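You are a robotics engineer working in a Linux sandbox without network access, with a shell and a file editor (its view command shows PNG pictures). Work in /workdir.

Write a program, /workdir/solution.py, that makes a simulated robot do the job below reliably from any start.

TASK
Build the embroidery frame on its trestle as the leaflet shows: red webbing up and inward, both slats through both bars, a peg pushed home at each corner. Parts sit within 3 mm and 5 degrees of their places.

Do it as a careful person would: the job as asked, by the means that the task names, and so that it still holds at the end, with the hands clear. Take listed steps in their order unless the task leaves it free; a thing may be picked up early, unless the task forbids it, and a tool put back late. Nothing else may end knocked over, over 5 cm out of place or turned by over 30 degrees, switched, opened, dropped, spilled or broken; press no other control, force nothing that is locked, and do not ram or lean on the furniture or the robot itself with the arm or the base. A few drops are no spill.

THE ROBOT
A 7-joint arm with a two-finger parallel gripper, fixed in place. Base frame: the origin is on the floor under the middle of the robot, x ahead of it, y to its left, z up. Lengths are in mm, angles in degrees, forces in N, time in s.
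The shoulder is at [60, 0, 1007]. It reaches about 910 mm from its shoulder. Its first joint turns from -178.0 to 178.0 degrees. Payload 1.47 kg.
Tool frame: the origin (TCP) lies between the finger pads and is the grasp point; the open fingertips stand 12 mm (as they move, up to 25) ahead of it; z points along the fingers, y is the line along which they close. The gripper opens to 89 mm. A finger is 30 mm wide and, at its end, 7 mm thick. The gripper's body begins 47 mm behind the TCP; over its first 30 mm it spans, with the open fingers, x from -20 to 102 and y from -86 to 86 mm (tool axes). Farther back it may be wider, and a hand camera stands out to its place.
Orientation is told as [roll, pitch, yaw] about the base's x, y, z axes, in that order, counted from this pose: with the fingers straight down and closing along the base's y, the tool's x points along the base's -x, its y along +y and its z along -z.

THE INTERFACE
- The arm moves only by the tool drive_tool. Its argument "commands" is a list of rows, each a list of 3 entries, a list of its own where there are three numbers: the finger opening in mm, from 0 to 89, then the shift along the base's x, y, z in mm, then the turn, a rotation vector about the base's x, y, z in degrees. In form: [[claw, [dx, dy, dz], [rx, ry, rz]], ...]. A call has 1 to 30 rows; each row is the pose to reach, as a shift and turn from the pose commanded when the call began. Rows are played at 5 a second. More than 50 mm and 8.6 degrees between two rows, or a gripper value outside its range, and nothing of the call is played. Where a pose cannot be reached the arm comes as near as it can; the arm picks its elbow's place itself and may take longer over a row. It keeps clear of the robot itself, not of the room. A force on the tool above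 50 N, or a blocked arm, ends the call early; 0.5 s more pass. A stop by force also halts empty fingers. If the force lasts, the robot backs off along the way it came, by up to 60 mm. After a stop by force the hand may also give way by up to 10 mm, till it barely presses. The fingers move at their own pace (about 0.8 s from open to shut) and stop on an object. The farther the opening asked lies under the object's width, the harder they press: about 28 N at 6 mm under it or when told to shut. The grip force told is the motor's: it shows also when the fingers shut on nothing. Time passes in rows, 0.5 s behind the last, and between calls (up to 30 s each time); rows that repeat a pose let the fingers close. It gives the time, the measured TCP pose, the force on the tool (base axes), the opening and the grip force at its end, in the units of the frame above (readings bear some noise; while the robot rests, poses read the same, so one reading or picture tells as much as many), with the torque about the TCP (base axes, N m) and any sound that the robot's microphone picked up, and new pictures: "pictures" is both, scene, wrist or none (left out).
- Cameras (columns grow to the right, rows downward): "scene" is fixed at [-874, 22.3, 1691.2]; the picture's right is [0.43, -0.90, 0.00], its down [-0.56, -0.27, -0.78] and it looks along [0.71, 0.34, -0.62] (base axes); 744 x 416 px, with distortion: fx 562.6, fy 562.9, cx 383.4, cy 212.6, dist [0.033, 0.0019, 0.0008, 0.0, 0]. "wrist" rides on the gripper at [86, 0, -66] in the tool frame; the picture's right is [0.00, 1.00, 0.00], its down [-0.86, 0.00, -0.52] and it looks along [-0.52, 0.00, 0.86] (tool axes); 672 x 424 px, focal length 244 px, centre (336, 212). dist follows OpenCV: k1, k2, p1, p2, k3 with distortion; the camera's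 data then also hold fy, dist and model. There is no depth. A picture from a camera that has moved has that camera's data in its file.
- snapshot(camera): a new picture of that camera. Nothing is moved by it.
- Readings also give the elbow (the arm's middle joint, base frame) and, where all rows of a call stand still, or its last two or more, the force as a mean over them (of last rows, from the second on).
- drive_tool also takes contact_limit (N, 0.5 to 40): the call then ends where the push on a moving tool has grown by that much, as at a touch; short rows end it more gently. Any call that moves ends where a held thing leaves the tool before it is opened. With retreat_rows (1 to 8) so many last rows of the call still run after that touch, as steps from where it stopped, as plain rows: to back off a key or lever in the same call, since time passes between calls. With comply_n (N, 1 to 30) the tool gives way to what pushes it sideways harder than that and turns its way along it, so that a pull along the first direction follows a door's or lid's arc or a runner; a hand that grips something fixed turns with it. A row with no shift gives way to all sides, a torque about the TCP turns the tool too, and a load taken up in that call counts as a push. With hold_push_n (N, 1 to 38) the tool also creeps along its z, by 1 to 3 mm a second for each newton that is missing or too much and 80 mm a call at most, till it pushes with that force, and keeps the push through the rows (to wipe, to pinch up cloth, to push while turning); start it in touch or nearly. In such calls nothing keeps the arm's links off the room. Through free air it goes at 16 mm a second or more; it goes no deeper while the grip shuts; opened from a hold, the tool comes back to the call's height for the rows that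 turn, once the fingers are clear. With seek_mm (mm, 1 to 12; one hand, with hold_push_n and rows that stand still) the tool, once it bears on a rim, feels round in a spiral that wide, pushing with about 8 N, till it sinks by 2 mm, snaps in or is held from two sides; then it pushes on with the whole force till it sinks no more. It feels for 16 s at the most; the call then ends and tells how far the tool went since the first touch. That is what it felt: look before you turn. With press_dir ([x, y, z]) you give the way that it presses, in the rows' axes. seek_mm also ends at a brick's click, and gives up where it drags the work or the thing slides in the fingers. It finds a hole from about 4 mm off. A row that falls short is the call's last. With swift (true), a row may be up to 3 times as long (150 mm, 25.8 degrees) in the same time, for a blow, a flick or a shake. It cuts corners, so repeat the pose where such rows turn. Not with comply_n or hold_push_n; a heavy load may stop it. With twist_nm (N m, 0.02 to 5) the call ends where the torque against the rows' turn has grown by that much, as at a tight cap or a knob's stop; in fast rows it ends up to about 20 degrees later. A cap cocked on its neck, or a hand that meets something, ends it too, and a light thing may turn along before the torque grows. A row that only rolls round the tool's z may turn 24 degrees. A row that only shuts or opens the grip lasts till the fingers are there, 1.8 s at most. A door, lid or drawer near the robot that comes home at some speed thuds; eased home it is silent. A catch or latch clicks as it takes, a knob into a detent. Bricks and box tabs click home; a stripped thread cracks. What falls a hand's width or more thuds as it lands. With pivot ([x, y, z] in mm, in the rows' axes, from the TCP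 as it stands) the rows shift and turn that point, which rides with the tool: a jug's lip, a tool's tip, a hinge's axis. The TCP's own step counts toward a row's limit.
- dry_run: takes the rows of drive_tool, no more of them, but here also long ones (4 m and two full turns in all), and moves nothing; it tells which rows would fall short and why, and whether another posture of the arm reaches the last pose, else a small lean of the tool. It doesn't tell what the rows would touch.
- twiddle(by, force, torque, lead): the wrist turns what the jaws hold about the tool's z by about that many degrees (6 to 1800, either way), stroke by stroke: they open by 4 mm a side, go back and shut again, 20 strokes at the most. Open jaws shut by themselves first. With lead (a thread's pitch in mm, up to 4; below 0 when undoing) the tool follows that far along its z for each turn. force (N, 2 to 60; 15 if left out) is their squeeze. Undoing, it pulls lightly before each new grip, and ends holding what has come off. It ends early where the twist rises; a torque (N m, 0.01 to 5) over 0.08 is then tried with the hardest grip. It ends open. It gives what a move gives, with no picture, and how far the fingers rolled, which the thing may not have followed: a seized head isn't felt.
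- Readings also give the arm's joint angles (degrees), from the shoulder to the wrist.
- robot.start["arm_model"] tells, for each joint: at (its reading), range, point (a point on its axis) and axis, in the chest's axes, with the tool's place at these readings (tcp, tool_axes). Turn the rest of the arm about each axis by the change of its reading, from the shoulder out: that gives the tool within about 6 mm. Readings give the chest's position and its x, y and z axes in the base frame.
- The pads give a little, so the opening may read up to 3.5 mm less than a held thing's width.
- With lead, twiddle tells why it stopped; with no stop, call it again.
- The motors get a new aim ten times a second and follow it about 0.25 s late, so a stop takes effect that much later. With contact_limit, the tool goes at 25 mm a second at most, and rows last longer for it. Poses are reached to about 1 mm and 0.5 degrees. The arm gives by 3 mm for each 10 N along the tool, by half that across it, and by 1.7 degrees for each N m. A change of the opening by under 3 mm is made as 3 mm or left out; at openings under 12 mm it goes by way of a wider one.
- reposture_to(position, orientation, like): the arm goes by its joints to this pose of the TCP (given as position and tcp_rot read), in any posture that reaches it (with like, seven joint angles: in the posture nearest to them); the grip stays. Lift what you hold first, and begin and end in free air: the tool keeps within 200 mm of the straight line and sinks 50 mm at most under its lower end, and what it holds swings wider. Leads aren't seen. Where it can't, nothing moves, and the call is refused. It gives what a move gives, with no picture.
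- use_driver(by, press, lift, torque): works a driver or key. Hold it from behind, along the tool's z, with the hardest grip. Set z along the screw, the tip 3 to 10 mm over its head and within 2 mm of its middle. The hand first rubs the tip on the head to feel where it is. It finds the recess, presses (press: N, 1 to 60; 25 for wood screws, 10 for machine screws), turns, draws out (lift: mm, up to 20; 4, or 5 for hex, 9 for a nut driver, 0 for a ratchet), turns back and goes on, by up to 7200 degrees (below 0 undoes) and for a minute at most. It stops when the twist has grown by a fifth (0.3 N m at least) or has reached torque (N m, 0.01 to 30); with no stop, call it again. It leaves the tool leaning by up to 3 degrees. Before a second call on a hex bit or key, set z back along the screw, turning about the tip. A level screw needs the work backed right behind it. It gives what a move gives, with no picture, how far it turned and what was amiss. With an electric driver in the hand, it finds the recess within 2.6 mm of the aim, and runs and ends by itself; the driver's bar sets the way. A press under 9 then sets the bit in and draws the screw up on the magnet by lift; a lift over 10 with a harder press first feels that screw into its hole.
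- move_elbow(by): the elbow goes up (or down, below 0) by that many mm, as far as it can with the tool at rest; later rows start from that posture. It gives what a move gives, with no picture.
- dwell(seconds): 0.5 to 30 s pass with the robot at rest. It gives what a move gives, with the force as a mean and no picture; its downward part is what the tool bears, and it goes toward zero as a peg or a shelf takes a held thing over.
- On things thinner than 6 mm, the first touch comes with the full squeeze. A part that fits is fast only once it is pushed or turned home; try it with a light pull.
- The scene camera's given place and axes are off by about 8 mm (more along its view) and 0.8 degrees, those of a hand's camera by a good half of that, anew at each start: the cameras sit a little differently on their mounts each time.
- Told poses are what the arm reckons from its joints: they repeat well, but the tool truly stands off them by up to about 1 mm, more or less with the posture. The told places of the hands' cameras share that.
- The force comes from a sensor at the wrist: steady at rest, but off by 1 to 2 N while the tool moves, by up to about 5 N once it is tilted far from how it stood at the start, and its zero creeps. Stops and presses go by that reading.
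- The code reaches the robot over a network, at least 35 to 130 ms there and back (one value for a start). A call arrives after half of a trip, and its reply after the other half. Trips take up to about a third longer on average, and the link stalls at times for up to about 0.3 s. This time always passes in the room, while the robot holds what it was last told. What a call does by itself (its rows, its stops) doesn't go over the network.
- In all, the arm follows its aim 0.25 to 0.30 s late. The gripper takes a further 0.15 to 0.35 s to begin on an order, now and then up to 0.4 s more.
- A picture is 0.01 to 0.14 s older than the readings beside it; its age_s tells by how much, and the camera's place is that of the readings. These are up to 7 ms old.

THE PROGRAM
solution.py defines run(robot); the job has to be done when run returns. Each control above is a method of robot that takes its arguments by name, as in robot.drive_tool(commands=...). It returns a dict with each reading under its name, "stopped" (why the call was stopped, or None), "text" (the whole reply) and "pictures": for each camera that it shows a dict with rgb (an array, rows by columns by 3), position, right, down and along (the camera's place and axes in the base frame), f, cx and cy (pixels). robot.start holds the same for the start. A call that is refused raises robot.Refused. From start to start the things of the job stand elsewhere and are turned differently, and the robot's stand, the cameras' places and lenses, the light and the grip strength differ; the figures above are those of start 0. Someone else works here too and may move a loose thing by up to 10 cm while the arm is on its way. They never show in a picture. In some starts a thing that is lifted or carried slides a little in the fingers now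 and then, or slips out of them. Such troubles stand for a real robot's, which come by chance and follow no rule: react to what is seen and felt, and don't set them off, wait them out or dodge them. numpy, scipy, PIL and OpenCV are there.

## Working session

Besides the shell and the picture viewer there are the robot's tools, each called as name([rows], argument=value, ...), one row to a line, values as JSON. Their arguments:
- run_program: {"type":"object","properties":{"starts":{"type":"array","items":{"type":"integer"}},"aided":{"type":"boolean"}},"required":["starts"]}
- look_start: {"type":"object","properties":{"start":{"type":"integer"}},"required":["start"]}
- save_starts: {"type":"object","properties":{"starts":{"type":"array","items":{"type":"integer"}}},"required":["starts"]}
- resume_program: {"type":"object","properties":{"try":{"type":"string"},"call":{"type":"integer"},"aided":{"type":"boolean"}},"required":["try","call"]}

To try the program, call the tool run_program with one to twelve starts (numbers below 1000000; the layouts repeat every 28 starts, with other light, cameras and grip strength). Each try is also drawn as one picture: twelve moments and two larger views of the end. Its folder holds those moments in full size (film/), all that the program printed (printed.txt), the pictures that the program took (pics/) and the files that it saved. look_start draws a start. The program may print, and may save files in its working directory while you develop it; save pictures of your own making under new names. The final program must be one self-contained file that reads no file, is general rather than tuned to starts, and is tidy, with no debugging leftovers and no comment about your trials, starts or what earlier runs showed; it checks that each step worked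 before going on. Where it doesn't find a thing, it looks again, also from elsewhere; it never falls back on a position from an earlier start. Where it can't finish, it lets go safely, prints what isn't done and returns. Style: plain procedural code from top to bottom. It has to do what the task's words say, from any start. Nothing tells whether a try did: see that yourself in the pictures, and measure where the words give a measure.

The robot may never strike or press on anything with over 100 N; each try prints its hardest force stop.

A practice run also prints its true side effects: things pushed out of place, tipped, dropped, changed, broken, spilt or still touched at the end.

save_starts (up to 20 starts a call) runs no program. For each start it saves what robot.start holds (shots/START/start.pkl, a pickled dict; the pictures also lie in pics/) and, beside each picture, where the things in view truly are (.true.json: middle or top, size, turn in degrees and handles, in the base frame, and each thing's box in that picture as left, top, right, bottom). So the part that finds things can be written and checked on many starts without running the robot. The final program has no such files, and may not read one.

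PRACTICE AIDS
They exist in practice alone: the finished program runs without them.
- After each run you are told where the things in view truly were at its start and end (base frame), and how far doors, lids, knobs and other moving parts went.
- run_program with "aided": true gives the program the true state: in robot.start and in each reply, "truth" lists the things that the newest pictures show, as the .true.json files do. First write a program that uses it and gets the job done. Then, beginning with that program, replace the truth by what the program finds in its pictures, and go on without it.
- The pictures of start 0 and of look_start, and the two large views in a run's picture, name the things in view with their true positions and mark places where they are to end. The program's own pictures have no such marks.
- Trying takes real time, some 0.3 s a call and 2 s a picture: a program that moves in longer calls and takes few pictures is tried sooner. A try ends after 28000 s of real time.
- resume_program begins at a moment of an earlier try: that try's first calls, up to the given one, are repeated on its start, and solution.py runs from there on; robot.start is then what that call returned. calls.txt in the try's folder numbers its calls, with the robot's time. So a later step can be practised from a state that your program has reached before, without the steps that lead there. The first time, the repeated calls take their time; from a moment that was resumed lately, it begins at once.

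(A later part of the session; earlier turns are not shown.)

```bash
cd /workdir && cat src/c_arm.py src/d_find.py
```

```text
# ---------------------------------------------------------------- the arm

class Mishap(Exception):
    """Something went otherwise than planned, so the step has to begin anew."""


# The robot's own column and mast, which the hand and its load keep off.
MAST = np.array([-105.0, 150.0])
BODY = [(box((-25, 145), (-85, 85), (0, 1100)), None, None),
        (box(MAST[0] + [-35, 35], MAST[1] + [-35, 35], (0, 2000)), None, None)]


def note(reply):
    """Keeps the readings of a reply."""
    T = shift(*reply["position"])
    T[:3, :3] = Rotation.from_euler("xyz", reply["tcp_rot"], degrees=True).as_matrix()
    S.update(tool=T @ DOWN, gap=reply["finger_gap"], joints=np.array(reply["joint angles"], float),
             force=np.array(reply["ft_force"], float))
    if S["held"] and S["gap"] < S["held"]["width"] - 4.5:
        raise Mishap("the part has slipped out of the fingers")
    return reply


def chain(angles):
    """The tool's pose and each joint's point and axis, for rows of joint angles."""
    arm = S["arm"]
    T = np.tile(np.eye(4), (len(angles), 1, 1))
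    points, axes = [], []
    for i, (point, axis) in enumerate(zip(arm["point"], arm["axis"])):
        points.append(T[:, :3, :3] @ point + T[:, :3, 3])
        axes.append(T[:, :3, :3] @ axis)
        step = np.tile(np.eye(4), (len(angles), 1, 1))
        step[:, :3, :3] = Rotation.from_rotvec(np.outer(angles[:, i] - arm["at"][i], axis), degrees=True).as_matrix()
        step[:, :3, 3] = point - step[:, :3, :3] @ point
        T = T @ step
    return T @ arm["tool"], np.stack(points, 1), np.stack(axes, 1)


def postures(T):
    """The postures in which the tool has pose T, as (strain, joint angles), easiest first."""
    arm = S["arm"]
    wrist = apply(T, [0, 0, -247]) - arm["point"][0]
    if np.linalg.norm(wrist) > 722:
        return []
    q = np.array([[heading(wrist) - 0.6 * swivel, 30, swivel, 90, roll, 60, spin]
                  for swivel in (-35, 0, 30, 60) for roll in (-110, 0, 110) for spin in (-120, 0, 120)])
    freedom = np.array([1, 1, 0.3, 1, 1, 1, 1])[:, None]
    low, high = arm["range"].T
    for _ in range(30):
        pose, points, axes = chain(q)
        askew = Rotation.from_matrix(T[:3, :3] @ pose[:, :3, :3].swapaxes(1, 2)).as_rotvec()
        error = np.c_[T[:3, 3] - pose[:, :3, 3], 200 * askew]
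        J = np.concatenate([np.cross(axes, pose[:, None, :3, 3] - points), 200 * axes], 2)
        K = J * freedom
        step = (freedom * K @ np.linalg.solve(K.swapaxes(1, 2) @ K + 60 * np.eye(6), error[..., None]))[..., 0]
        q = q + np.degrees(step) / np.maximum(1, abs(step).max(1, keepdims=True) / 0.5)
        q = np.clip((q + 180) % 360 - 180, np.where(low < -170, -180, low), np.where(low < -170, 180, high))
    links = points[:, [1, 3, 4], :2]
    along = np.linspace(links[:, :-1], links[:, 1:], 8)
    mast = np.linalg.norm(along - MAST, axis=3).min((0, 2))
    room = np.minimum(q - low, high - q).min(1)
    agility = np.linalg.svd(J, compute_uv=False)[:, -1]
    strain = ((np.maximum(0, 25 - room) / 10) ** 2 + (np.maximum(0, 125 - mast) / 20) ** 2
              + (np.maximum(0, 70 - agility) / 20) ** 2 + (q[:, 2] / 60) ** 2 + (q[:, 4] / 150) ** 2)
    usable = ((np.linalg.norm(error, axis=1) < 1) & (room > 4) & (q[:, 3] > 31) & (mast > 70) & (agility > 15)
              & (points[:, 4, 2] > S["frame"][2, 3] + 135))
    found = []
    for i in np.argsort(strain):
        if usable[i] and all(abs(q[i] - other).max() > 8 for _, other in found):
            found.append((strain[i], q[i]))
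    return found


def obstacles(but=None):
    """Boxes round everything known in the room, but for the part with this pose."""
    loose = [(T, SHAPES[kind]) for kind, poses in S["loose"].items() for T in poses]
    return blocks([(T, shape) for T, shape in S["fixed"] + list(S["built"].values()) + loose
                   if but is None or apart(T, but)[0] > 1])


def hand(gap):
    """Boxes round the hand in the tool frame."""
    return blocks([(np.eye(4), HAND + fingers(gap))])


def path_clearance(angles):
    """How far the forearm, the hand and its load stay from the room in each posture."""
    room, own = obstacles(), hand(S["gap"])
    if S["held"]:
        own = np.vstack([own, blocks([(S["held"]["pose"], S["held"]["shape"])])])
    gaps = []
    for T, points, _ in zip(*chain(angles)):
        links = [shift(*point) @ np.diag([50, 50, 50, 1]) for point in np.linspace(points[3], points[4], 4)[2:]]
        gaps.append(min(clearance(T @ own, room), clearance(np.array(links), room[len(BODY):])))
    return np.array(gaps)


def reposture(T, like):
    turned = Rotation.from_matrix((T @ inv(DOWN))[:3, :3]).as_euler("xyz", degrees=True)
    reply = note(S["robot"].reposture_to(position=T[:3, 3].tolist(), orientation=turned.tolist(), like=like.tolist()))
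    if reply["stopped"]:
        raise Mishap("the arm was stopped on its way: %s" % reply["stopped"])


def travel(T):
    """Takes the tool to pose T by its joints, on a way that is clear of the room."""
    goals = sorted(postures(T), key=lambda goal: goal[0] + abs(goal[1] - S["joints"]).max() / 150)
    for raised in (0, 10, 20, 35):
        for _, goal in goals[:5]:
            middle = (S["joints"] + goal) / 2 + raised * np.array([0, -1, 0, 0, 0, 1, 0])
            gaps = path_clearance(np.vstack([np.linspace(S["joints"], middle, 10), np.linspace(middle, goal, 10)]))
            if gaps[-1] < 5 or gaps.min() < min(40, gaps[0] - 4, gaps[-1] - 4):
                continue
            try:
                if raised:
                    reposture(chain(middle[None])[0][0], middle)
                return reposture(T, goal)
            except S["robot"].Refused:
                continue
    raise Mishap("the arm finds no clear way")


def move(T, limit=None, step=30.0):
    """Moves the tool straight to T; with a limit, till it meets that force. Tells whether it arrived."""
    way, swing = T[:3, 3] - S["tool"][:3, 3], rotvec(T @ inv(S["tool"]))
    count = int(min(30, 1 + max(np.linalg.norm(way) / step, np.linalg.norm(swing) / 7)))
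    rows = [[S["claw"], (way * t).tolist(), (swing * t).tolist()] for t in np.arange(1, count + 1) / count]
    reply = note(S["robot"].drive_tool(commands=rows, **({"contact_limit": limit} if limit else {})))
    if reply["stopped"] and not limit:
        raise Mishap("the arm was stopped: %s" % reply["stopped"])
    return not reply["stopped"] and apart(T, S["tool"])[0] < 3


def rise(height):
    move(shift(z=height) @ S["tool"])


def set_claw(gap):
    """Opens or shuts the fingers; whatever they held is let go."""
    S.update(claw=float(gap), held=None)
    note(S["robot"].drive_tool(commands=[[S["claw"], [0, 0, 0], [0, 0, 0]]]))


def look():
    """A picture from the hand's camera, taken once the arm has come to rest."""
    reply = note(S["robot"].drive_tool(commands=[[S["claw"], [0, 0, 0], [0, 0, 0]]], pictures="wrist"))
    return make_view(reply["pictures"]["wrist"], S["tool"], S["gap"])


def easiest(plans):
    """The best plan that the arm can carry out.

    Each plan is (fault, tool poses, details); the poses' strain adds to its fault.
    """
    best, choice, strains = np.inf, None, {}
    for fault, poses, details in sorted(plans, key=lambda plan: plan[0]):
        for T in poses:
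            if fault < best:
                key = T.round(1).tobytes()
                if key not in strains:
                    strains[key] = min([strain for strain, _ in postures(T)], default=np.inf)
                fault += strains[key]
        if fault < best:
            best, choice = fault, details
    return best, choice


def learn_arm(start):
    model, chest = start["arm_model"], np.array(start["chest position"])
    tool = shift(*chest + model["tcp"])
    tool[:3, :3] = Rotation.from_matrix(np.array(model["tool_axes"]).T).as_matrix()
    S["arm"] = {"at": np.array(model["at"]), "range": np.array(model["range"]), "tool": tool,
                "point": chest + model["point"],
                "axis": np.array(model["axis"]) / np.linalg.norm(model["axis"], axis=1, keepdims=True)}


# ---------------------------------------------------------------- looking round

TRESTLE_PATTERN = [
    ("dark", 25, [((-132, 132), (128 * j, 158 * j), 1) for j in SIDES]
     + [((-132, 132), (165 * j, 185 * j), -0.5) for j in SIDES]),
    ("dark", 8, [((48 * i, 72 * i), (-128, 128), 1) for i in SIDES] + [((-40, 40), (-110, 110), -0.5)])]
# For each kind of part: its pattern, the angles to try, and the heights at which its middle may lie.
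PATTERNS = {
    "bar": ([("pale", 28, [((-14, 14), (-150, 150), 1), ((-3, 14), (-80, 80), -1)]
              + [((-14, 14), (155 * j, 175 * j), -1) for j in SIDES]),
             ("red", 29, [((-3, 23), (-80, 80), 1)])], np.arange(0, 360, 3), [14]),
    "slat": ([("pale", 15, [((-150, 150), (-12, 12), 1)]
               + [((-150, 150), (17 * j, 29 * j), -0.7) for j in SIDES])], np.arange(0, 180, 3), [15.5, 3.5]),
    "block": ([("dark", 25, [((-25, 25), (-90, 90), 1)]
                + [((42 * i, 55 * i), (-90, 90), -1) for i in SIDES])], np.arange(0, 180, 5), [15])}
# Places of the camera over the trestle's frame from which all of the table is seen.
LOOKOUTS = [(30, -90, 480), (330, -60, 380), (-250, -60, 400), (440, 20, 300), (0, 0, 330), (250, 80, 300)]


def tool_pose(point, yaw, tilt=0.0):
    """The tool at a point, with its camera toward the heading yaw and raised by tilt."""
    return shift(*point) @ turn(z=yaw - 180) @ turn(y=tilt) @ DOWN


def bearing(point):
    return heading(point[:3] - S["arm"]["point"][0])


def look_from(eye, yaw=None):
    """Takes a picture downward from this point."""
    yaw = bearing(eye) if yaw is None else yaw
    room, own, plans = obstacles(), hand(S["gap"]), []
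    for tilt, aside in itertools.product((31, 20, 8), (0, -30, 30, -60, 60)):
        T = tool_pose(eye, yaw + aside, tilt) @ shift(*-S["lens"])
        if clearance(T @ own, room) > 20:
            plans.append(((31 - tilt) / 10 + abs(aside) / 40, [T], T))
    T = easiest(plans)[1]
    if T is None:
        raise Mishap("the camera can't get to its viewpoint")
    travel(T)
    return look()


def find_leaflet(view):
    """The leaflet, standing on its lower edge and leaning back."""
    paper = cv2.morphologyEx(colours(view)["paper"].astype(np.uint8), cv2.MORPH_OPEN, np.ones((3, 3)))
    paper = cv2.morphologyEx(paper, cv2.MORPH_CLOSE, np.ones((7, 7)))
    v, u = np.indices(paper.shape).reshape(2, -1)
    place = apply(inv(S["frame"]), on_plane(view, np.c_[u, v], S["frame"][2, 3])).reshape(*paper.shape, 3)
    paper[(place[..., 1] < 100) | (abs(place[..., 0]) > 550)] = 0
    patches = cv2.findContours(paper, cv2.RETR_EXTERNAL, cv2.CHAIN_APPROX_SIMPLE)[0]
    for patch in sorted(patches, key=cv2.contourArea)[-1:]:
        u, v = cv2.approxPolyDP(cv2.convexHull(patch), 8, True)[:, 0].T
        corners = place[v, u]
        for a, b in sorted(zip(corners, np.roll(corners, 1, 0)), key=lambda edge: edge[0][1] + edge[1][1]):
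            if 360 < np.linalg.norm(a - b) < 460 and abs(a - b)[0] > abs(a - b)[1]:
                return S["frame"] @ shift(*(a + b) / 2) @ turn(z=(heading(a - b) + 90) % 180 - 90) @ turn(x=-26)
    return None


def find_trestle():
    """Finds the trestle and the leaflet, and learns how the camera sits on the hand."""
    shoulder = S["arm"]["point"][0]
    table = shoulder[2] - 267  # a first guess: level with the robot's foot
    S["frame"] = shift(z=table)
    S["fixed"] = [(np.eye(4), BODY), (S["frame"], TABLE)]
    scene = make_view(S["robot"].start["pictures"]["scene"])
    v, u = np.nonzero(colours(scene)["red"] | colours(scene)["pale"])
    points = on_plane(scene, np.c_[u, v], table + 20)
    points = points[np.linalg.norm(points - shoulder, axis=1) < 900]
    toward = bearing(np.median(points, axis=0) if len(points) else S["tool"][:3, 3])
    for aside in (0, 35, -35, -75, 70):
        ahead = shift(shoulder[0], shoulder[1], table) @ turn(z=np.clip(toward + aside, -60, 110) - 90)
        views = [look_from(apply(ahead, [0, 450, 480]))]
        score, T = search(views[0], ahead @ shift(y=530), (400, 300), TRESTLE_PATTERN,
                          np.arange(-90, 90, 3), cell=5)[0]
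        T, share = fit(views, TRESTLE, T, [10, 10, 20, 0.1, 0.1, 3], reach=10)
        if score > 0.6 and share > 0.5:
            break
    else:
        raise Mishap("the trestle is nowhere to be seen")
    S["frame"] = T = T @ turn(z=180 if apply(inv(T), shoulder)[1] > 0 else 0)
    yaw = heading(T[:3, 0])
    views.append(look_from(apply(T, LOOKOUTS[0]), yaw + 90))
    leaflet = find_leaflet(views[-1])
    # A leaflet that isn't made out is given all the room behind the trestle.
    leaflets = [T @ shift(x, 160) @ turn(x=-26) for x in (-100, 60)] if leaflet is None else [leaflet]
    S["fixed"] = [(np.eye(4), BODY), (T, TABLE), (T, TRESTLE)] + [(pose, LEAFLET) for pose in leaflets]
    set_claw(0)
    for point, side in (((-10, -10, 170), 180), ((10, -10, 150), 0), ((0, 0, 110), 90)):
        travel(S["frame"] @ tool_pose(point, side))
        views.append(look())
        T, share = fit(views, TRESTLE, T, [10, 10, 15, 0.02, 0.02, 3], reach=16, calibrate=True)
        S["frame"] = T
    # A light touch between the rails tells the table's height.
    move(T @ tool_pose((0, 0, finger_tip(0) + 12), 90))
    views.append(look())
    if move(shift(z=-30) @ S["tool"], limit=3, step=1.5):
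        raise Mishap("the table isn't where it seems to be")
    T = shift(z=S["tool"][2, 3] - finger_tip(0) - T[2, 3]) @ T
    rise(110)
    T, share = fit(views, TRESTLE, T, [3, 3, 0.02, 0.02, 0.02, 1], reach=10, calibrate=True)
    if share < 0.6:
        raise Mishap("the trestle's place isn't certain")
    S["frame"] = T
    S["fixed"][1:3] = [(T, TABLE), (T, TRESTLE)]


def find_parts(view, kind):
    """The loose bars, slats or blocks that a picture shows."""
    layers, angles, heights = PATTERNS[kind]
    taken = S["fixed"][3:] + list(S["built"].values()) + (S["fixed"][2:3] if kind == "block" else [])
    found = []
    for score, T in search(view, S["frame"] @ shift(x=60), (560, 280), layers, angles, 3, 4.0, taken):
        if score < 0.55:
            break
        fits = [fit([view], SHAPES[kind], T @ shift(z=z), [8, 8, 1, 0.3, 0.3, 3], reach=6) for z in heights]
        T, share = max(fits, key=lambda result: result[1])
        if share > 0.45 and all(apart(T, other)[0] > 20 for other in found):
            found.append(T)
    return found


def find_pegs(view):
    """The loose pegs that a picture shows, lying or standing in their block."""
    teal = colours(view)["teal"] & (hidden(view, S["fixed"][3:]) == 0)
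    teal, table, found = teal.astype(np.uint8), S["frame"][2, 3], []
    holes = [apply(T, [0, y, 32]) for T in S["loose"]["block"] for y in (-67.5, -22.5, 22.5, 67.5)]
    corners = apply(S["frame"], box((-BAR_X, BAR_X), (-SLAT_Y, SLAT_Y), [LEVEL + 22, LEVEL + 38]))
    for _ in range(12):
        depth = cv2.GaussianBlur(cv2.distanceTransform(teal, cv2.DIST_L2, 5), (0, 0), 1)
        pixel = np.array(np.unravel_index(depth.argmax(), depth.shape)[::-1])
        head = on_plane(view, pixel[None], table + 7.5)[0]
        scale = view["f"] / apply(inv(camera(view)), head)[2]
        if depth.max() < max(0.9, 2.5 * scale):
            break
        standing = [hole for hole in holes if np.linalg.norm(project(view, np.eye(4), hole) - pixel) < 9 * scale]
        if standing:
            T = shift(*standing[0])
        else:
            poses = [shift(*head) @ turn(z=yaw) @ turn(x=90) for yaw in range(0, 360, 8)]
            shaft = np.outer(np.linspace(-36, -10, 12), UP)
            soft = cv2.GaussianBlur(teal.astype(np.float32), (0, 0), 1.5 * scale)
            T = max(poses, key=lambda pose: sample(soft, project(view, pose, shaft)[None]).sum())
        x, y, _ = apply(inv(S["frame"]), head)
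        in_frame = np.linalg.norm(project(view, np.eye(4), corners) - pixel, axis=1).min() < 14 * scale
        if depth.max() < 12 * scale and abs(x) < 620 and -215 < y < 330 and not in_frame:
            found.append(fit([view], PEG, T, peg_leeway(T), reach=4))
        teal[hidden(view, [(T, PEG)]) > 0] = 0
        cv2.circle(teal, pixel.tolist(), int(1.5 * depth.max()) + 2, 0, -1)
    return [T for T, share in sorted(found, key=lambda result: -result[1]) if share > 0.3]


def peg_leeway(T):
    """How far a resting peg may be off, in its own frame."""
    return [3, 3, 1, 2, 2, 0.01] if T[2, 2] > 0.7 else [3, 0.3, 3, 1, 10, 0.01]


def survey(kind):
    """Looks over the table, from one place after another, till a loose part of this kind is seen."""
    set_claw(89)
    for eye in LOOKOUTS[kind == "peg":] + LOOKOUTS[:kind == "peg"]:
        view = look_from(apply(S["frame"], eye), heading(S["frame"][:3, 1]))
        S["loose"]["block"] = find_parts(view, "block")[:1] or S["loose"]["block"]
        S["loose"]["peg"] = find_pegs(view)
        if kind != "peg":
            S["loose"][kind] = find_parts(view, kind)
        if S["loose"][kind]:
            return S["loose"][kind]
    raise Mishap("no loose %s is to be seen" % kind)
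```

```bash
cd /workdir && cat src/e_hold.py src/f_bars.py src/g_slats.py
```

```text
# ---------------------------------------------------------------- holding things

def crowding(T, gap, room, wanted):
    """A fault for the hand at pose T, which grows as it has less room than wanted."""
    free = clearance(T @ hand(gap), room)
    return 8 * max(0.0, 1 - free / wanted) ** 2 + (20 if free < 0 else 0)


def tried_before(T):
    """A fault for a grasp that has failed already."""
    return 3.0 * sum(distance < 10 and angle < 8 for distance, angle in (apart(T, old) for old in S["failed"]))


def pick(kind, P, grasp, gap, width, leeway, covers=()):
    """Takes the part at pose P, with the tool at the pose grasp in the part's frame."""
    shape = SHAPES[kind]
    set_claw(gap)
    S["failed"].append(P @ grasp)
    travel(shift(z=85) @ P @ grasp)
    expected = P
    for height in (33, None):
        P, share = fit([look()], shape, P, leeway, reach=10 if height else 6, covers=covers)
        if share < 0.6:
            S["failed"].pop()
            raise Mishap("the %s is no longer where it was" % kind)
        move(shift(z=height or 0) @ P @ grasp, limit=None if height else 4, step=30 if height else 3)
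    if apart(S["tool"], P @ grasp)[0] > 3.5:
        raise Mishap("the fingers met something above the %s" % kind)
    set_claw(0)
    if not -3.5 < S["gap"] - width < 1.5:
        raise Mishap("the %s isn't between the fingers" % kind)
    S["failed"].pop()
    pose = inv(S["tool"]) @ P
    pose[1, 3] = inv(grasp)[1, 3]
    S["held"] = {"kind": kind, "shape": shape, "pose": pose, "width": S["gap"] + 1.5, "from": P}
    if kind in S["loose"]:
        S["loose"][kind] = [T for T in S["loose"][kind] if apart(T, expected)[0] > 1]


def measure_held(view, leeway, covers=()):
    """Sees how the held part sits in the fingers now."""
    held = S["held"]
    T, share = fit([view], held["shape"], view["tool"] @ held["pose"], leeway, reach=10, covers=covers)
    if share < 0.5:
        raise Mishap("the %s has shifted in the fingers" % held["kind"])
    held["pose"] = inv(view["tool"]) @ T
    return T


def carrying(T):
    """The tool's pose when the held part has pose T."""
    return T @ inv(S["held"]["pose"])


def bring(T, point=(0, 0, 0)):
    """Brings the held part to pose T, with this point of it placed most exactly."""
    move(carrying(T))
    miss = apply(T, point) - apply(S["tool"] @ S["held"]["pose"], point)
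    if np.linalg.norm(miss) > 0.6:
        move(shift(*miss) @ S["tool"])


def frame_seen(view, covers=()):
    """The trestle's pose as this picture shows it."""
    T, share = fit([view], TRESTLE, S["frame"], [0.7, 0.7, 0.3, 0.02, 0.02, 0.15], reach=4,
                   covers=list(S["built"].values()) + list(covers))
    return T if share > 0.5 else S["frame"]


def set_down(P):
    """Lays the held part down with pose P and takes the hand away."""
    travel(carrying(shift(z=70) @ P))
    move(carrying(shift(z=12) @ P))
    move(carrying(shift(z=-1) @ P), limit=3, step=1.5)
    set_claw(S["gap"] + 12)
    rise(85)


# ---------------------------------------------------------------- the bars

BAR_NAMES = {-1: "left bar", 1: "right bar"}


def bar_place(side):
    """A bar's pose in its pockets, in the trestle's frame; its webbing points inward."""
    return shift(BAR_X * side, 0, LEVEL) @ turn(z=90 + 90 * side)


def plan_bar(bars):
    """Which bar goes to which side, and how it is gripped: from above, near its middle."""
    plans = []
    free = [side for side in SIDES if BAR_NAMES[side] not in S["built"]]
    for P in bars:
        room = obstacles(but=P)
        for along, yaw, tilt, gap in itertools.product((0, -25, 25, -50, 50), (90, -90), (0, -15, 15), (54, 45)):
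            grasp = tool_pose((4.5, along, BAR_HALF), yaw, tilt) @ shift(z=11 + abs(tilt) / 5 - finger_tip(37))
            fault = (crowding(P @ grasp, gap, room, 3) + tried_before(P @ grasp)
                     + abs(along) / 25 + abs(tilt) / 15 + (54 - gap) / 12)
            for side in free:
                goal = S["frame"] @ bar_place(side)
                turning = apart(P, goal)[1] / 180
                plans.append((fault + turning + crowding(goal @ grasp, 54, room, 4), [P @ grasp, goal @ grasp],
                              (P, grasp, gap, side)))
    plan = easiest(plans)[1]
    if plan is None:
        raise Mishap("no bar is within reach")
    return plan


def seat_bar(side):
    """Lowers the held bar into its two pockets."""
    travel(carrying(shift(z=75) @ S["frame"] @ bar_place(side)))
    bring(shift(z=22) @ S["frame"] @ bar_place(side))
    for x, y in ((0, 0), (0, 0), (1.2, 0), (-1.2, 0), (0, 1.2), (0, -1.2)):
        view = look()
        T = measure_held(view, [0.5, 3, 2, 2, 1.5, 0.4])
        goal = frame_seen(view, [(T, BAR)]) @ bar_place(side)
        bring(goal @ shift(x, y, 14))
        move(shift(z=-16) @ S["tool"], limit=7, step=2)
        if apply(inv(goal) @ S["tool"], S["held"]["pose"][:3, 3])[2] < 3.5:
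            return
        rise(12)
    raise Mishap("the bar doesn't sink into its pockets")


def check_bar(view, side):
    """Notes the bar as built if the picture shows it seated."""
    goal = frame_seen(view, [(S["frame"] @ bar_place(side), BAR)]) @ bar_place(side)
    T, share = fit([view], BAR, goal, [1.5, 1.5, 1.5, 0.7, 0.3, 0.3], reach=4)
    if share < 0.6 or abs(apply(inv(goal) @ T, box([0], (-150, 150), [0])) - box([0], (-150, 150), [0])).max() > 2.5:
        raise Mishap("the %s doesn't sit in its pockets" % BAR_NAMES[side])
    S["built"][BAR_NAMES[side]] = (S["frame"] @ bar_place(side), BAR)


def lay_bar():
    P, grasp, gap, side = plan_bar(survey("bar"))
    pick("bar", P, grasp, gap, 37, [5, 5, 1, 0.3, 0.3, 2])
    rise(100)
    seat_bar(side)
    set_claw(54)
    rise(100)
    check_bar(look_from(apply(S["frame"], [40 * side, -20, 260]), heading(S["frame"][:3, 1])), side)


# ---------------------------------------------------------------- the slats

SLAT_NAMES = {-1: "near slat", 1: "far slat"}
SLAT_TIP = (150, 0, 0)


def slat_place(row, way):
    """A slat's pose in the finished frame; its x runs the way it is pushed, to the right if way is 1."""
    return shift(0, SLAT_Y * row, LEVEL) @ turn(z=90 - 90 * way)


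def slat_grasp(along, tilt=0, depth=3.2):
    """The tool on a slat's edges, with the camera looking toward the leading tip."""
    return tool_pose((along, 0, 0), 180, tilt) @ shift(z=depth - finger_tip(24))


def plan_slat(slats, row):
    """Which slat is taken, by which end it leads, from which side it goes in, and how it is gripped."""
    plans = []
    for P, end, way in itertools.product(slats, (0, 180), SIDES):
        room, goal = obstacles(but=P), S["frame"] @ slat_place(row, way)
        start, P = goal @ shift(x=-286), P @ turn(z=end)
        blocked = 20 * (clearance(blocks([(start, SLAT)]), room) < 4)
        for along in (-10, 10, 30):
            grasp = slat_grasp(along)
            fault = (blocked + crowding(P @ grasp, 34, room, 2) + crowding(start @ grasp, 24, room, 8)
                     + tried_before(P @ grasp) + (along + 10) / 15 + 2 * (way < 0))
            plans.append((fault, [P @ grasp, start @ grasp], (P, grasp, way)))
    plan = easiest(plans)[1]
    if plan is None:
        raise Mishap("no slat is within reach")
    return plan


def slat_position(goal):
    """How far along its line the held slat is from its place."""
    return (inv(goal) @ S["tool"] @ S["held"]["pose"])[0, 3]


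def slide(goal, until, step=4.0):
    """Pushes the held slat along its line. Tells whether it went."""
    return move(shift(*goal[:3, 0] * (until - slat_position(goal))) @ S["tool"], limit=6, step=step)


def enter_mortise(row, way, mouth):
    """Puts the held slat's tip into the mortise whose mouth lies this far along its line."""
    before, bars = mouth - 157, [S["built"][name] for name in BAR_NAMES.values()]
    for y, z in ((0, 0), (0, 0), (0, 1.8), (0, -1.8), (2.5, 0), (-2.5, 0), (0, 3.5), (0, -3.5)):
        view = look()
        T = measure_held(view, [3, 0.5, 1.5, 1, 1.5, 0.4], covers=bars[::way][:mouth > 0])
        goal = frame_seen(view, [(T, SLAT)]) @ slat_place(row, way)
        bring(goal @ shift(before, y, z), SLAT_TIP)
        if slide(goal, before + 20, step=1.5):
            return goal
        slide(goal, before - 2)
    raise Mishap("the slat doesn't find its mortise")


def see_slat(view, expected):
    """A slat's pose in the mortises; it may be anywhere near its expected place along its line."""
    bars = [S["built"][name] for name in BAR_NAMES.values()]
    return fit([view], SLAT, expected, [4, 1, 1, 0.5, 1, 0.7], reach=10, covers=bars)


def push_on(row, way, T):
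    """Takes the threaded slat between the bars and pushes it on, as far as the fingers have room."""
    goal, bars = S["frame"] @ slat_place(row, way), [S["built"][name] for name in BAR_NAMES.values()]
    at = (inv(goal) @ T)[0, 3]
    along = np.clip(at / 2, -67, 67) - at
    pick("slat", T, slat_grasp(along, depth=8), 34, 24, [2, 1, 1, 0.3, 1, 0.7], bars)
    S["held"]["from"] = None
    if at < -48:
        measure_held(look(), [2, 0.5, 1, 1, 1, 0.4], bars)
        if not move(carrying(goal @ shift(x=max(at, -63))), limit=8, step=4):
            raise Mishap("the slat sticks in the first bar")
        enter_mortise(row, way, BAR_X - BAR_HALF)
    if not slide(goal, min(0, 69 - along)):
        raise Mishap("the slat sticks in the bars")
    view = look()
    measure_held(view, [2, 0.5, 1, 1, 1, 0.4], bars)
    goal = frame_seen(view, [(S["tool"] @ S["held"]["pose"], SLAT)]) @ slat_place(row, way)
    if abs(slat_position(goal) - min(0, 69 - along)) > 0.6:
        slide(goal, min(0, 69 - along), step=1)
    return let_slat_go()


def let_slat_go():
    T = S["tool"] @ S["held"]["pose"]
    set_claw(34)
    rise(85)
    return T


def thread_slat(row):
    P, grasp, way = plan_slat(survey("slat"), row)
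    goal = S["frame"] @ slat_place(row, way)
    pick("slat", P, grasp, 34, 24, [5, 5, 1, 0.3, 0.3, 2])
    rise(90)
    travel(carrying(goal @ shift(-290, 0, 65)))
    measure_held(look(), [3, 0.5, 1.5, 1, 1.5, 0.4])
    bring(goal @ shift(x=-286))
    goal = enter_mortise(row, way, -BAR_X - BAR_HALF)
    S["held"]["from"] = None
    if not slide(goal, -143 - grasp[0, 3]):
        raise Mishap("the slat sticks in the first bar")
    T = let_slat_go()
    for _ in range(4):
        T = push_on(row, way, T)
        view = look()
        T, share = see_slat(view, T)
        off = (inv(frame_seen(view, [(T, SLAT)]) @ slat_place(row, way)) @ T)[:3, 3]
        if share > 0.6 and abs(off[0]) < 1.2 and abs(off).max() < 2.5:
            S["built"][SLAT_NAMES[row]] = (S["frame"] @ slat_place(row, 1), SLAT)
            return
    raise Mishap("the %s isn't in its place" % SLAT_NAMES[row])
```

```bash
cd /workdir && cat src/h_pegs.py src/y_run.py src/z_debug.py mk.sh tmp/lg.sh tmp/show.py tmp/dev.py
```

```text
# ---------------------------------------------------------------- the pegs

PEG_NAMES = {(-1, -1): "near left peg", (1, -1): "near right peg", (-1, 1): "far left peg", (1, 1): "far right peg"}
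PEG_POINT = (0, 0, -42)


def peg_place(corner, out=0.0):
    """A peg's pose in the trestle's frame, when it stands out by so much from being home."""
    return shift(BAR_X * corner[0], SLAT_Y * corner[1], LEVEL + BAR_HALF + PEG_HEAD / 2 + out)


def over_table(point, yaw, tilt, width, roll=0):
    """The tool with its fingertips on the table and this point between the pads."""
    T = tool_pose(point, yaw, tilt) @ turn(x=roll)
    T = T @ shift(x=np.sign(tilt) * (15 - min(15, 3.2 / max(1e-3, np.sin(np.radians(abs(tilt)))))))
    lowest = min(apply(T, corners)[:, 2].min() for corners, _, _ in fingers(width)[:2])
    return T @ shift(z=(S["frame"][2, 3] + 0.3 - lowest) / T[2, 2])


def peg_grasps(P):
    """Ways to grip a peg: (fault, tool pose, width, whether the peg can go straight to its hole)."""
    if P[2, 2] > 0.7:
        return [(abs(tilt) / 20, tool_pose(P[:3, 3], yaw, tilt) @ shift(z=6 - finger_tip(15)), 15, True)
                for yaw in range(0, 360, 30) for tilt in (0, 15, 28)]
    back = heading(P[:3, 2])
    grasps = [(abs(tilt + 20) / 10, over_table(P[:3, 3], back, tilt, 15), 15, True) for tilt in (-25, -18, -10)]
    for tilt, side in itertools.product((-20, 0, 12, 22, 30, 36), (0, 180)):
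        fault = 4 + abs(tilt) / 30
        grasps += [(fault, over_table(P[:3, 3], back + side, tilt, 15), 15, False),
                   (fault + 1, over_table(apply(P, [0, 0, -17]), back + side + 90, tilt, 50), 50, False),
                   (fault + 1.5, over_table(apply(P, [0, 0, -26]), back + side, tilt, 6), 6, False)]
    return grasps


def plan_peg(P):
    room, plans = obstacles(but=P)[1:], []
    room = room[room[:, 2, 3] > S["frame"][2, 3]]  # all but the table, which the fingertips may touch
    for fault, T, width, direct in peg_grasps(P):
        for spare in (12, 7):
            plans.append((fault + (12 - spare) / 6 + crowding(T, width + spare, room, 3) + tried_before(T),
                          [T], (inv(P) @ T, width + spare, width, direct)))
    return easiest(plans)


def inspect_peg(P):
    """The peg near pose P as seen from close above it."""
    view = look_from(P[:3, 3] + [0, 0, 190])
    S["loose"]["block"] = [T if share > 0.6 else old for old in S["loose"]["block"]
                           for T, share in [fit([view], BLOCK, old, [3, 3, 0.5, 0.1, 0.1, 2])]]
    seen = find_pegs(view)
    S["loose"]["peg"] = seen + [T for T in S["loose"]["peg"] if apart(T, P)[0] > 1
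                                and all(apart(T, other)[0] > 14 for other in seen)]
    if not seen:
        raise Mishap("the peg is no longer where it was")
    return min(seen, key=lambda T: apart(T, P)[0])


def move_peg_nearer():
    """Lays the held peg down on a free place where it can be gripped for its hole."""
    room, lying, plans = obstacles(), S["held"]["from"], []
    above = room[room[:, 2, 3] > S["frame"][2, 3]]
    for x, y, yaw in itertools.product((205, 245, 285), (-120, -70, -20, 30, 80), range(-90, 91, 45)):
        P = shift(*apply(S["frame"], [x, y, 7.5])) @ turn(z=yaw) @ shift(*-lying[:3, 3]) @ lying
        again = peg_grasps(P)[1][1]
        fault = abs(yaw) / 90 + crowding(carrying(P), S["gap"] + 12, above, 20) + crowding(again, 27, above, 20)
        plans.append((fault + 20 * (clearance(blocks([(P, PEG)]), above) < 20), [carrying(P), again], P))
    P = easiest(plans)[1]
    if P is None:
        raise Mishap("there is no room to lay the peg down")
    set_down(P)
    S["loose"]["peg"].append(P)
    return P


def plan_corner():
    """Which corner the held peg goes to, from which side, and how deep the fingers let it in."""
    room, own, plans = obstacles(), hand(S["gap"] + 10), []
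    for corner, yaw in itertools.product(PEG_NAMES, range(0, 360, 20)):
        if PEG_NAMES[corner] not in S["built"]:
            for out in (8, 12, 16, 19, 22):
                T = carrying(S["frame"] @ peg_place(corner, out) @ turn(z=yaw))
                if clearance(T @ own, room) > 1:
                    aloft = shift(z=65) @ T
                    fault = out / 8 + 5 * (clearance(T @ own[:len(HAND)], room) < 15) - corner[1]
                    plans.append((fault, [T, aloft], (corner, yaw, out)))
                    break
    plan = easiest(plans)[1]
    if plan is None:
        raise Mishap("the peg can't reach a corner in this grip")
    return plan


def hole_seen(view, corner, covers):
    """The trestle's pose as the bar at this corner shows it in the picture."""
    place = bar_place(corner[0])
    others = [thing for name, thing in S["built"].items() if name in PEG_NAMES.values()]
    T, share = fit([view], BAR, S["frame"] @ place, [1.5, 1.5, 0.4, 0.1, 0.1, 0.2], reach=6, covers=others + covers)
    return T @ inv(place) if share > 0.5 else S["frame"]


def insert_peg(corner, yaw, out):
    """Puts the held peg's point into the hole at a corner and lowers it as far as the fingers allow."""
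    frame = S["frame"]
    travel(carrying(frame @ peg_place(corner, 85) @ turn(z=yaw)))
    measure_held(look(), [2, 2, 2, 6, 6, 0.01])
    bring(frame @ peg_place(corner, 44) @ turn(z=yaw), PEG_POINT)
    for x, y in ((0, 0), (0, 0), (1.5, 0), (-1.5, 0), (0, 1.5), (0, -1.5)):
        view = look()
        T = measure_held(view, [1, 1, 1, 2, 2, 0.01])
        frame = hole_seen(view, corner, [(T, PEG)])
        bring(frame @ shift(x, y) @ peg_place(corner, 38) @ turn(z=yaw), PEG_POINT)
        move(shift(z=out - 38) @ S["tool"], limit=10, step=1.2)
        if apply(inv(frame @ peg_place(corner)) @ S["tool"], S["held"]["pose"][:3, 3])[2] < 26:
            break
        bring(frame @ peg_place(corner, 44) @ turn(z=yaw))
    else:
        raise Mishap("the peg doesn't find its hole")
    set_claw(27)
    move(shift(z=12) @ S["tool"] @ shift(z=-35))
    rise(60)


def see_peg(view, corner):
    """How far the peg at a corner stands out from being home, or None if there is none."""
    fits = [fit([view], PEG[:1], S["frame"] @ peg_place(corner, out), [1, 1, 3, 1, 1, 0.01], reach=4)
            for out in (0, 6, 12, 18, 24)]
    T, share = max(fits, key=lambda result: result[1])
    return (inv(S["frame"] @ peg_place(corner)) @ T)[2, 3] if share > 0.55 else None


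def press_peg(corner):
    """Pushes the peg at a corner home with the shut fingers."""
    top = apply(S["frame"] @ peg_place(corner), [0, 0, PEG_HEAD / 2])
    room, plans = obstacles(), []
    for yaw, tilt in itertools.product(range(0, 360, 30), (0, 8, 16)):
        T = tool_pose(top, yaw, tilt) @ shift(z=-finger_tip(0))
        plans.append((tilt / 4 + crowding(T, 0, room, 12), [T], T))
    T = easiest(plans)[1]
    if T is None:
        raise Mishap("the %s is out of reach" % PEG_NAMES[corner])
    set_claw(0)
    travel(shift(z=70) @ T)
    move(shift(z=45) @ T)
    for _ in range(3):
        out = see_peg(look(), corner)
        if out is None:
            rise(50)
            raise Mishap("the %s isn't in its hole" % PEG_NAMES[corner])
        move(shift(z=out + 5) @ T)
        move(shift(z=-14) @ T, limit=32, step=1.2)
        home = S["tool"][2, 3] - T[2, 3] < 1.5
        move(shift(z=45) @ T)
        if home:
            break
    out = see_peg(look(), corner)
    rise(50)
    if out is None or out > 2:
        raise Mishap("the %s doesn't go home" % PEG_NAMES[corner])
    S["built"][PEG_NAMES[corner]] = (S["frame"] @ peg_place(corner), PEG)


def fit_peg():
    pegs = survey("peg")
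    P = min(pegs, key=lambda T: plan_peg(T)[0])
    for _ in range(2):
        P = inspect_peg(P)
        plan = plan_peg(P)[1]
        if plan is None:
            raise Mishap("a peg is out of reach")
        grasp, gap, width, direct = plan
        pick("peg", P, grasp, gap, width, peg_leeway(P))
        rise(90)
        if direct:
            corner, yaw, out = plan_corner()
            insert_peg(corner, yaw, out)
            return press_peg(corner)
        P = move_peg_nearer()


# ---------------------------------------------------------------- the job

def missing():
    return [name for names in (BAR_NAMES, SLAT_NAMES, PEG_NAMES) for name in names.values() if name not in S["built"]]


def let_go():
    """Puts back what the hand holds and lifts the hand clear."""
    if S["held"] and S["gap"] > S["held"]["width"] - 4.5 and S["held"]["from"] is not None:
        rise(40)
        set_down(S["held"]["from"])
    else:
        set_claw(min(89, S["gap"] + 10))
        rise(max(0, S["frame"][2, 3] + 150 - S["tool"][2, 3]))


def run(robot):
    S.clear()
    S.update(robot=robot, held=None, claw=89.0, mount=np.eye(4), built={}, failed=[],
             loose={"bar": [], "slat": [], "peg": [], "block": []})
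    learn_arm(robot.start)
    note(robot.start)
    S["lens"] = apply(inv(S["tool"]), robot.start["pictures"]["wrist"]["position"])
    find_trestle()
    mishaps = 0
    while missing() and mishaps < 4:
        name = missing()[0]
        try:
            if name in BAR_NAMES.values():
                lay_bar()
            elif name in SLAT_NAMES.values():
                thread_slat(-1 if name == SLAT_NAMES[-1] else 1)
            else:
                fit_peg()
        except Mishap:
            mishaps += 1
            let_go()
    if missing():
        print("Not done:", ", ".join(missing()))


# ================================================================ DEBUG (not in the final program)
import time as _time, traceback as _tb, pickle as _pk
np.set_printoptions(precision=2, suppress=True, linewidth=200)
_log = []
_n = [0]
def _six(T): return np.r_[T[:3, 3], rotvec(T)]
def _loc(T): return _six(inv(S["frame"]) @ T) if "frame" in S else _six(T)
def L(*a):
    with open("log.txt", "a") as f: print("%5.0f" % S.get("clock", 0), *a, file=f)
def _wrap(name, after):
    f = globals()[name]
    def g(*a, **k):
        r = f(*a, **k); after(r, *a, **k); return r
    globals()[name] = g
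def _name(shape): return next((k for k, v in list(SHAPES.items()) + [("trestle", TRESTLE)] if v is shape), "other")
_note = note
def note(reply):
    S["clock"] = reply["clock"]; S["calls"] = S.get("calls", 0) + 1
    if reply.get("stopped") or "out of reach" in reply.get("text", "") or "sound" in reply.get("text", ""):
        L("  REPLY", reply.get("stopped"), "|", reply["text"][:260].replace("\n", " "))
    return _note(reply)
def _on_look(v):
    _n[0] += 1; v["id"] = _n[0]
    _pk.dump({k: (x if k != "rgb" else np.clip(x * 125 + .5, 0, 255).astype(np.uint8)) for k, x in v.items()} | {"S": {k: x for k, x in S.items() if k != "robot"}}, open("v%03d.pkl" % _n[0], "wb"))
    L("look", _n[0], "tool", _loc(v["tool"] @ inv(DOWN)), "gap", S["gap"])
_wrap("look", _on_look)
_depth = [0]
def _on_fit(r, views, shape, T, leeway, **k):
    if not _depth[0]:
        L("  fit", _name(shape), [v.get("id") for v in views], "share %.2f" % r[1], _loc(r[0]), "moved", _six(inv(T) @ r[0]), *(["mount", _six(S["mount"])] if k.get("calibrate") else []))
        with open("fits.pkl", "ab") as f: _pk.dump(([v.get("id") for v in views], _name(shape), T, r[0], leeway, k, S["mount"]), f)
_wrap("fit", _on_fit)
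def _quiet(name):
    f = globals()[name]
    def g(*a, **k):
        _depth[0] += 1
        try: r = f(*a, **k)
        finally: _depth[0] -= 1
        L(" ", name, a[1:], [_loc(T).round(0).astype(int).tolist() for T in r]); return r
    globals()[name] = g
_quiet("find_parts"); _quiet("find_pegs")
_wrap("find_leaflet", lambda r, v: L("  leaflet", None if r is None else _loc(r)))
_wrap("move", lambda r, T, limit=None, step=0: L("  move", r, "limit", limit, _loc(S["tool"])[:3], "miss", _six(inv(S["frame"]) @ S["tool"] @ inv(T) @ S["frame"])[3:], _loc(S["tool"])[:3] - _loc(T)[:3], "F", S["force"], S["joints"].round(0).astype(int)))
_wrap("reposture", lambda r, T, like: L("  reposture", _loc(S["tool"])[:3], S["joints"].round(0).astype(int), "like off", abs(S["joints"] - like).max().round(0)))
_wrap("set_claw", lambda r, g: L("  claw", g, S["gap"], "F", S["force"]))
_wrap("easiest", lambda r, plans: L("  easiest %.2f of %d" % (r[0], len(plans))))
_Minit = Mishap.__init__
def _minit(self, *a):
    _Minit(self, *a); L("MISHAP", *a); S.setdefault("mishaps", []).append("%.0f %s" % (S.get("clock", 0), a[0][:50]))
Mishap.__init__ = _minit
_run = run
def run(robot):
    t = _time.process_time()
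    try: _run(robot)
    except Exception:
        L(_tb.format_exc()); print(_tb.format_exc()[-300:])
    print("calls", S.get("calls"), "looks", _n[0], "cpu %.0f" % (_time.process_time() - t), S.get("mishaps"))
#!/bin/bash
# mk.sh [final]: builds solution.py
cd /workdir
if [ "$1" = final ]; then cat src/[a-y]_*.py > solution.py; else cat src/[a-z]_*.py > solution.py; fi
python3 -m py_compile solution.py && wc -l solution.py
#!/bin/bash
# lg.sh RUN t0 t1 [grep -v pattern]
awk -v a=$2 -v b=$3 '$1>=a && $1<=b' /workdir/runs/$1/log.txt | grep -v "${4:-^$}" | sed -E 's/ +/ /g; s/\[ /[/g; s/ miss \[[^]]*\]//; s/REPLY stopped in row ([0-9]+): the force on the tool changed by as much as was asked.*/TOUCH row \1/; s/limit None //' | cut -c1-${W:-150}
# show.py RUN scale ids... : overlays the logged fits on the logged views
exec(open('/workdir/tmp/dev.py').read())
def lp(run,i):
    v=pickle.load(open(f'runs/{run}/v{i:03d}.pkl','rb')); v['rgb']=v['rgb'].astype(np.float32)/(125 if v['rgb'].dtype==np.uint8 else 1)
    v['raw']=np.clip(v['rgb'][...,::-1]*125,0,255).astype(np.uint8); S.update(v['S']); return v
def fits(run):
    out=[]
    try:
        f=open(f'runs/{run}/fits.pkl','rb')
        while True: out.append(pickle.load(f))
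    except (EOFError,FileNotFoundError): return out
ALL=dict(SHAPES,trestle=TRESTLE)
if __name__=='__main__':
    run=sys.argv[1]; sc=float(sys.argv[2]); ims=[]; F=fits(run); crop=None
    for a in sys.argv[3:]:
        if ',' in a: crop=list(map(int,a.split(','))); continue
        i=abs(int(a)); v=lp(run,i); items=[]
        for ids,name,T0,T,lee,k,m in F:
            if ids[-1]==i and name in ALL and a[0]!='-': S['mount']=m; items.append((T,ALL[name],k.get('covers',())))
        im=cv2.resize(cv2.convertScaleAbs(v['raw'],alpha=1.3),None,fx=sc,fy=sc,interpolation=cv2.INTER_CUBIC); base=im.copy()
        for T,sh,cov in items:
            d=draw(v,[(T,sh)],s=sc,gain=1.3,covers=cov); m=(d!=base).any(2); im[m]=d[m]
        if crop: im=im[int(crop[1]*sc):int(crop[3]*sc),int(crop[0]*sc):int(crop[2]*sc)].copy()
        cv2.putText(im,str(i),(3,14),0,.5,(0,255,255)); ims.append(im)
    grid(ims,max(1,min(len(ims),int(2050/ims[0].shape[1]))),'tmp/a.png')
import sys,json,glob,pickle,time,os
sys.path.insert(0,'/workdir/tmp')
import numpy as np, cv2
from z import grid
np.set_printoptions(precision=2,suppress=True,linewidth=170)
src=''.join(open(f).read() for f in sorted(glob.glob('/workdir/src/[a-y]_*.py')))
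exec(compile(src,'all','exec'))
S['mount']=np.eye(4)
NOM=np.eye(4); NOM[:3,:3]=np.array([[0,1,0],[-.8563,0,-.5164],[-.5164,0,.8563]]).T; NOM[:3,:3]=Rotation.from_matrix(NOM[:3,:3]).as_matrix(); NOM[:3,3]=[86.3,0,-66.3]
def lv(f,gap=89):
    j=json.load(open(f.replace('.png','.json'))); j['rgb']=cv2.imread(f)[...,::-1].copy()
    v=make_view(j,None,gap)
    if 'wrist' in f: v['tool']=v['told']@inv(NOM)
    v['raw']=j['rgb'][...,::-1].copy(); v['name']=f
    return v
def draw(v,items,s=2,gain=1.4,covers=()):
    im=cv2.resize(cv2.convertScaleAbs(v['raw'],alpha=gain),None,fx=s,fy=s,interpolation=cv2.INTER_CUBIC)
    for T,shape in items:
        pts,px,n,k,sz=outline(v,T,shape,hidden(v,covers))[:5]
        if not len(px): continue
        d,st=edges(v,px,n,k,2)
        for p,dd,ss in zip(px,d,st):
            col=(255,0,0) if ss<.05 else (0,255,0) if abs(dd)<.5 else (0,255,255) if dd>0 else (255,0,255)
            cv2.circle(im,tuple(np.round(((p+.5)*s-.5)*16).astype(int)),int(16*max(1,s/4)),col,-1,cv2.LINE_AA,4)
    return im
def six(T): return np.r_[T[:3,3],rotvec(T)]
```

View /workdir/start0/pics/000_scene.png

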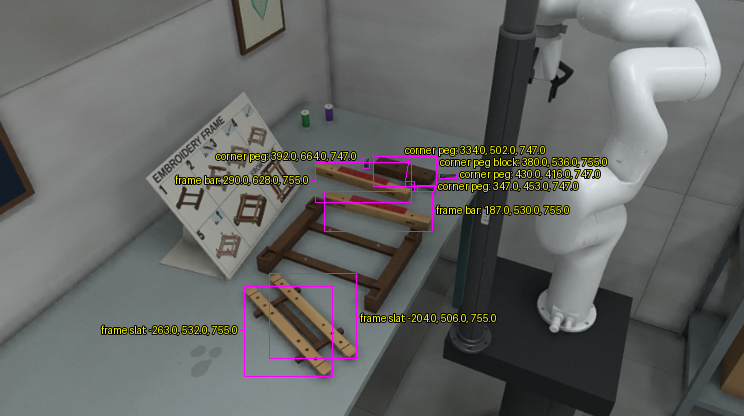

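```bash
cd /workdir && ls runs/010_start1 | head -80 | tr '\n' ' '; tmp/lg.sh 010_start1 215 400 | head -60; python3 tmp/show.py 010_start1 6 -41 41 -42 42 270,190,400,330
```

```text
calls.txt film film.png fits.pkl log.txt pics printed.txt solution.py v001.pkl v002.pkl v003.pkl v004.pkl v005.pkl v006.pkl v007.pkl v008.pkl v009.pkl v010.pkl v011.pkl v012.pkl v013.pkl v014.pkl v015.pkl v016.pkl v017.pkl v018.pkl v019.pkl v020.pkl v021.pkl v022.pkl v023.pkl v024.pkl v025.pkl v026.pkl v027.pkl v028.pkl v029.pkl v030.pkl v031.pkl v032.pkl v033.pkl v034.pkl v035.pkl v036.pkl v037.pkl v038.pkl v039.pkl v040.pkl v041.pkl v042.pkl v043.pkl v044.pkl v045.pkl v046.pkl v047.pkl v048.pkl v049.pkl v050.pkl v051.pkl v052.pkl  216 claw 34 34.4 F [0.3 0.4 0.8]
 217 move True [66.13 99.49 150.67] [0.1 -0.4 0.5] F [0.2 0.5 0.5] [80 28 0 92 0 60 -100]
 218 look 38 tool [66.13 99.49 150.17 -0.12 -0.31 -0.01] gap 34.4
 218 fit slat [38] share 0.89 [-0.04 100.26 48.69 0.07 0.36 0. ] moved [0.58 0.13 0.58 0.01 0.4 0.01]
 218 fit trestle [38] share 0.78 [-0.18 -0.16 -0.04 0. 0. 0.02] moved [-0.18 -0.16 -0.04 0. 0. 0.02]
 220 claw 89 88.7 F [0.6 0.4 0.6]
 220 easiest 0.05 of 15
 221 reposture [330.11 -100.76 278.91] [44 -2 -6 119 33 48 -71] like off 4.0
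 222 look 39 tool [330.11 -100.46 278.41 24.16 24.24 -87.7 ] gap 88.7
 222 find_parts ('block',) [[380, 0, 15, 0, 0, 0]]
 222 find_pegs () [[465, -16, 8, 71, -67, -67], [450, -74, 8, 33, 108, 108], [493, -81, 8, 90, -7, -7], [290, 252, 7, 79, 50, 50]]
 222 easiest 0.22 of 78
 222 easiest 2.00 of 78
 222 easiest 0.22 of 78
 222 easiest 6.20 of 78
 222 easiest 1.01 of 15
 226 reposture [426.44 -25.19 96.2 ] [73 35 -29 107 -10 17 48] like off 1.0
 226 look 40 tool [426.34 -25.29 96.1 44.41 4.99 -161.13] gap 88.7
 226 fit block [40] share 0.67 [380.17 0.52 14.8 -0.01 0.02 0.09] moved [0.02 0.11 0.16 0. 0. 0.11]
 226 find_pegs () [[452, -73, 8, 34, 107, 107], [464, -16, 8, 70, -68, -68], [493, -82, 8, 90, -8, -8]]
 226 easiest 0.22 of 78
 228 claw 27 26.4 F [-0.4 0.7 1.8]
 233 reposture [462.02 -15.42 113.5 ] [52 40 -8 83 -10 44 -129] like off 3.0
 234 look 41 tool [462.02 -15.52 113.6 0.4 -18.11 2.09] gap 26.4
 234 fit peg [41] share 0.70 [462.83 -15.86 7.59 70.54 -67.24 -67.23] moved [0.21 -0.01 1.13 -0.02 0.77 -0. ]
 235 move True [460.73 -16.35 61.3 ] [-0.21 -0.42 -0.12] F [0.2 1. 1. ] [52 45 -8 85 -11 38 -128]
 236 look 42 tool [460.83 -16.35 60.4 0.29 -17.81 2.65] gap 26.4
 236 fit peg [42] share 0.54 [462.69 -16.14 7.59 70.23 -67.7 -67.71] moved [0.27 -0. 0.15 -0.02 -0.64 0. ]
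 236 MISHAP the peg is no longer where it was
 237 claw 36.4 36.9 F [0.1 0.5 1. ]
 239 move True [460.91 -15.81 150.3 ] [-0. 0.7 0.2] F [0. 1.1 1.3] [52 38 -8 81 -10 49 -130]
 240 claw 89 88.7 F [-0.1 0.9 1.4]
 240 easiest 0.05 of 15
 242 reposture [330.11 -99.96 277.91] [45 -2 -7 119 33 47 -70] like off 6.0
 243 look 43 tool [330.01 -100.06 277.81 24.29 24.26 -87.61] gap 88.7
 243 find_parts ('block',) [[380, 0, 15, 0, 0, 0]]
 243 find_pegs () [[493, -82, 8, 90, -8, -8], [450, -74, 8, 34, 107, 107], [465, -17, 8, 72, -65, -65]]
 243 easiest 0.22 of 78
 243 easiest 2.01 of 78
 243 easiest 0.22 of 78
 243 easiest 1.01 of 15
 247 reposture [425.24 -25.79 95.8 ] [74 35 -29 108 -10 17 49] like off 0.0
 247 look 44 tool [425.44 -26.29 95.7 44.72 5.09 -161.22] gap 88.7
 247 fit block [44] share 0.69 [379.93 0.45 14.94 -0.01 0.02 0.09] moved [-0.32 -0.03 0.2 0. -0. 0.07]
 247 find_pegs () [[451, -74, 8, 35, 106, 106], [464, -16, 8, 70, -68, -68], [493, -82, 8, 90, -8, -8]]
 247 easiest 0.22 of 78
 249 claw 27 26.4 F [0.1 1. 1.8]
 253 reposture [461.42 -16.53 112.2 ] [52 40 -8 84 -11 44 -129] like off 4.0
 254 look 45 tool [461.82 -15.92 113. 0.52 -18.11 2.2 ] gap 26.4
 254 fit peg [45] share 0.49 [463.3 -15.67 7.6 71.03 -66.47 -66.44] moved [-0.16 -0. 0.3 -0.02 1.69 -0. ]
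 254 MISHAP the peg is no longer where it was
 255 claw 36.4 36.3 F [-0.1 0.7 0.9]
 256 move True [462.11 -16.11 149.8 ] [0.3 -0.2 -0.3] F [0.1 0.6 1.1] [52 38 -7 82 -11 48 -130]
 258 claw 89 88.7 F [0.3 0.5 1.1]
 258 easiest 0.05 of 15
 260 reposture [330.11 -100.46 277.61] [44 -2 -5 119 33 47 -70] like off 4.0
 261 look 46 tool [330.21 -100.36 277.71 24.24 24.17 -87.72] gap 88.7
 261 find_parts ('block',) [[380, 1, 15, 0, 0, 0]]
 261 find_pegs () [[466, -16, 8, 71, -67, -67], [450, -74, 8, 34, 107, 107], [493, -82, 8, 90, -7, -7]]
 261 easiest 0.22 of 78
```

```bash
cd /workdir && python3 tmp/show.py 010_start1 1.5 -41 -42
```

```text
(no output)
```

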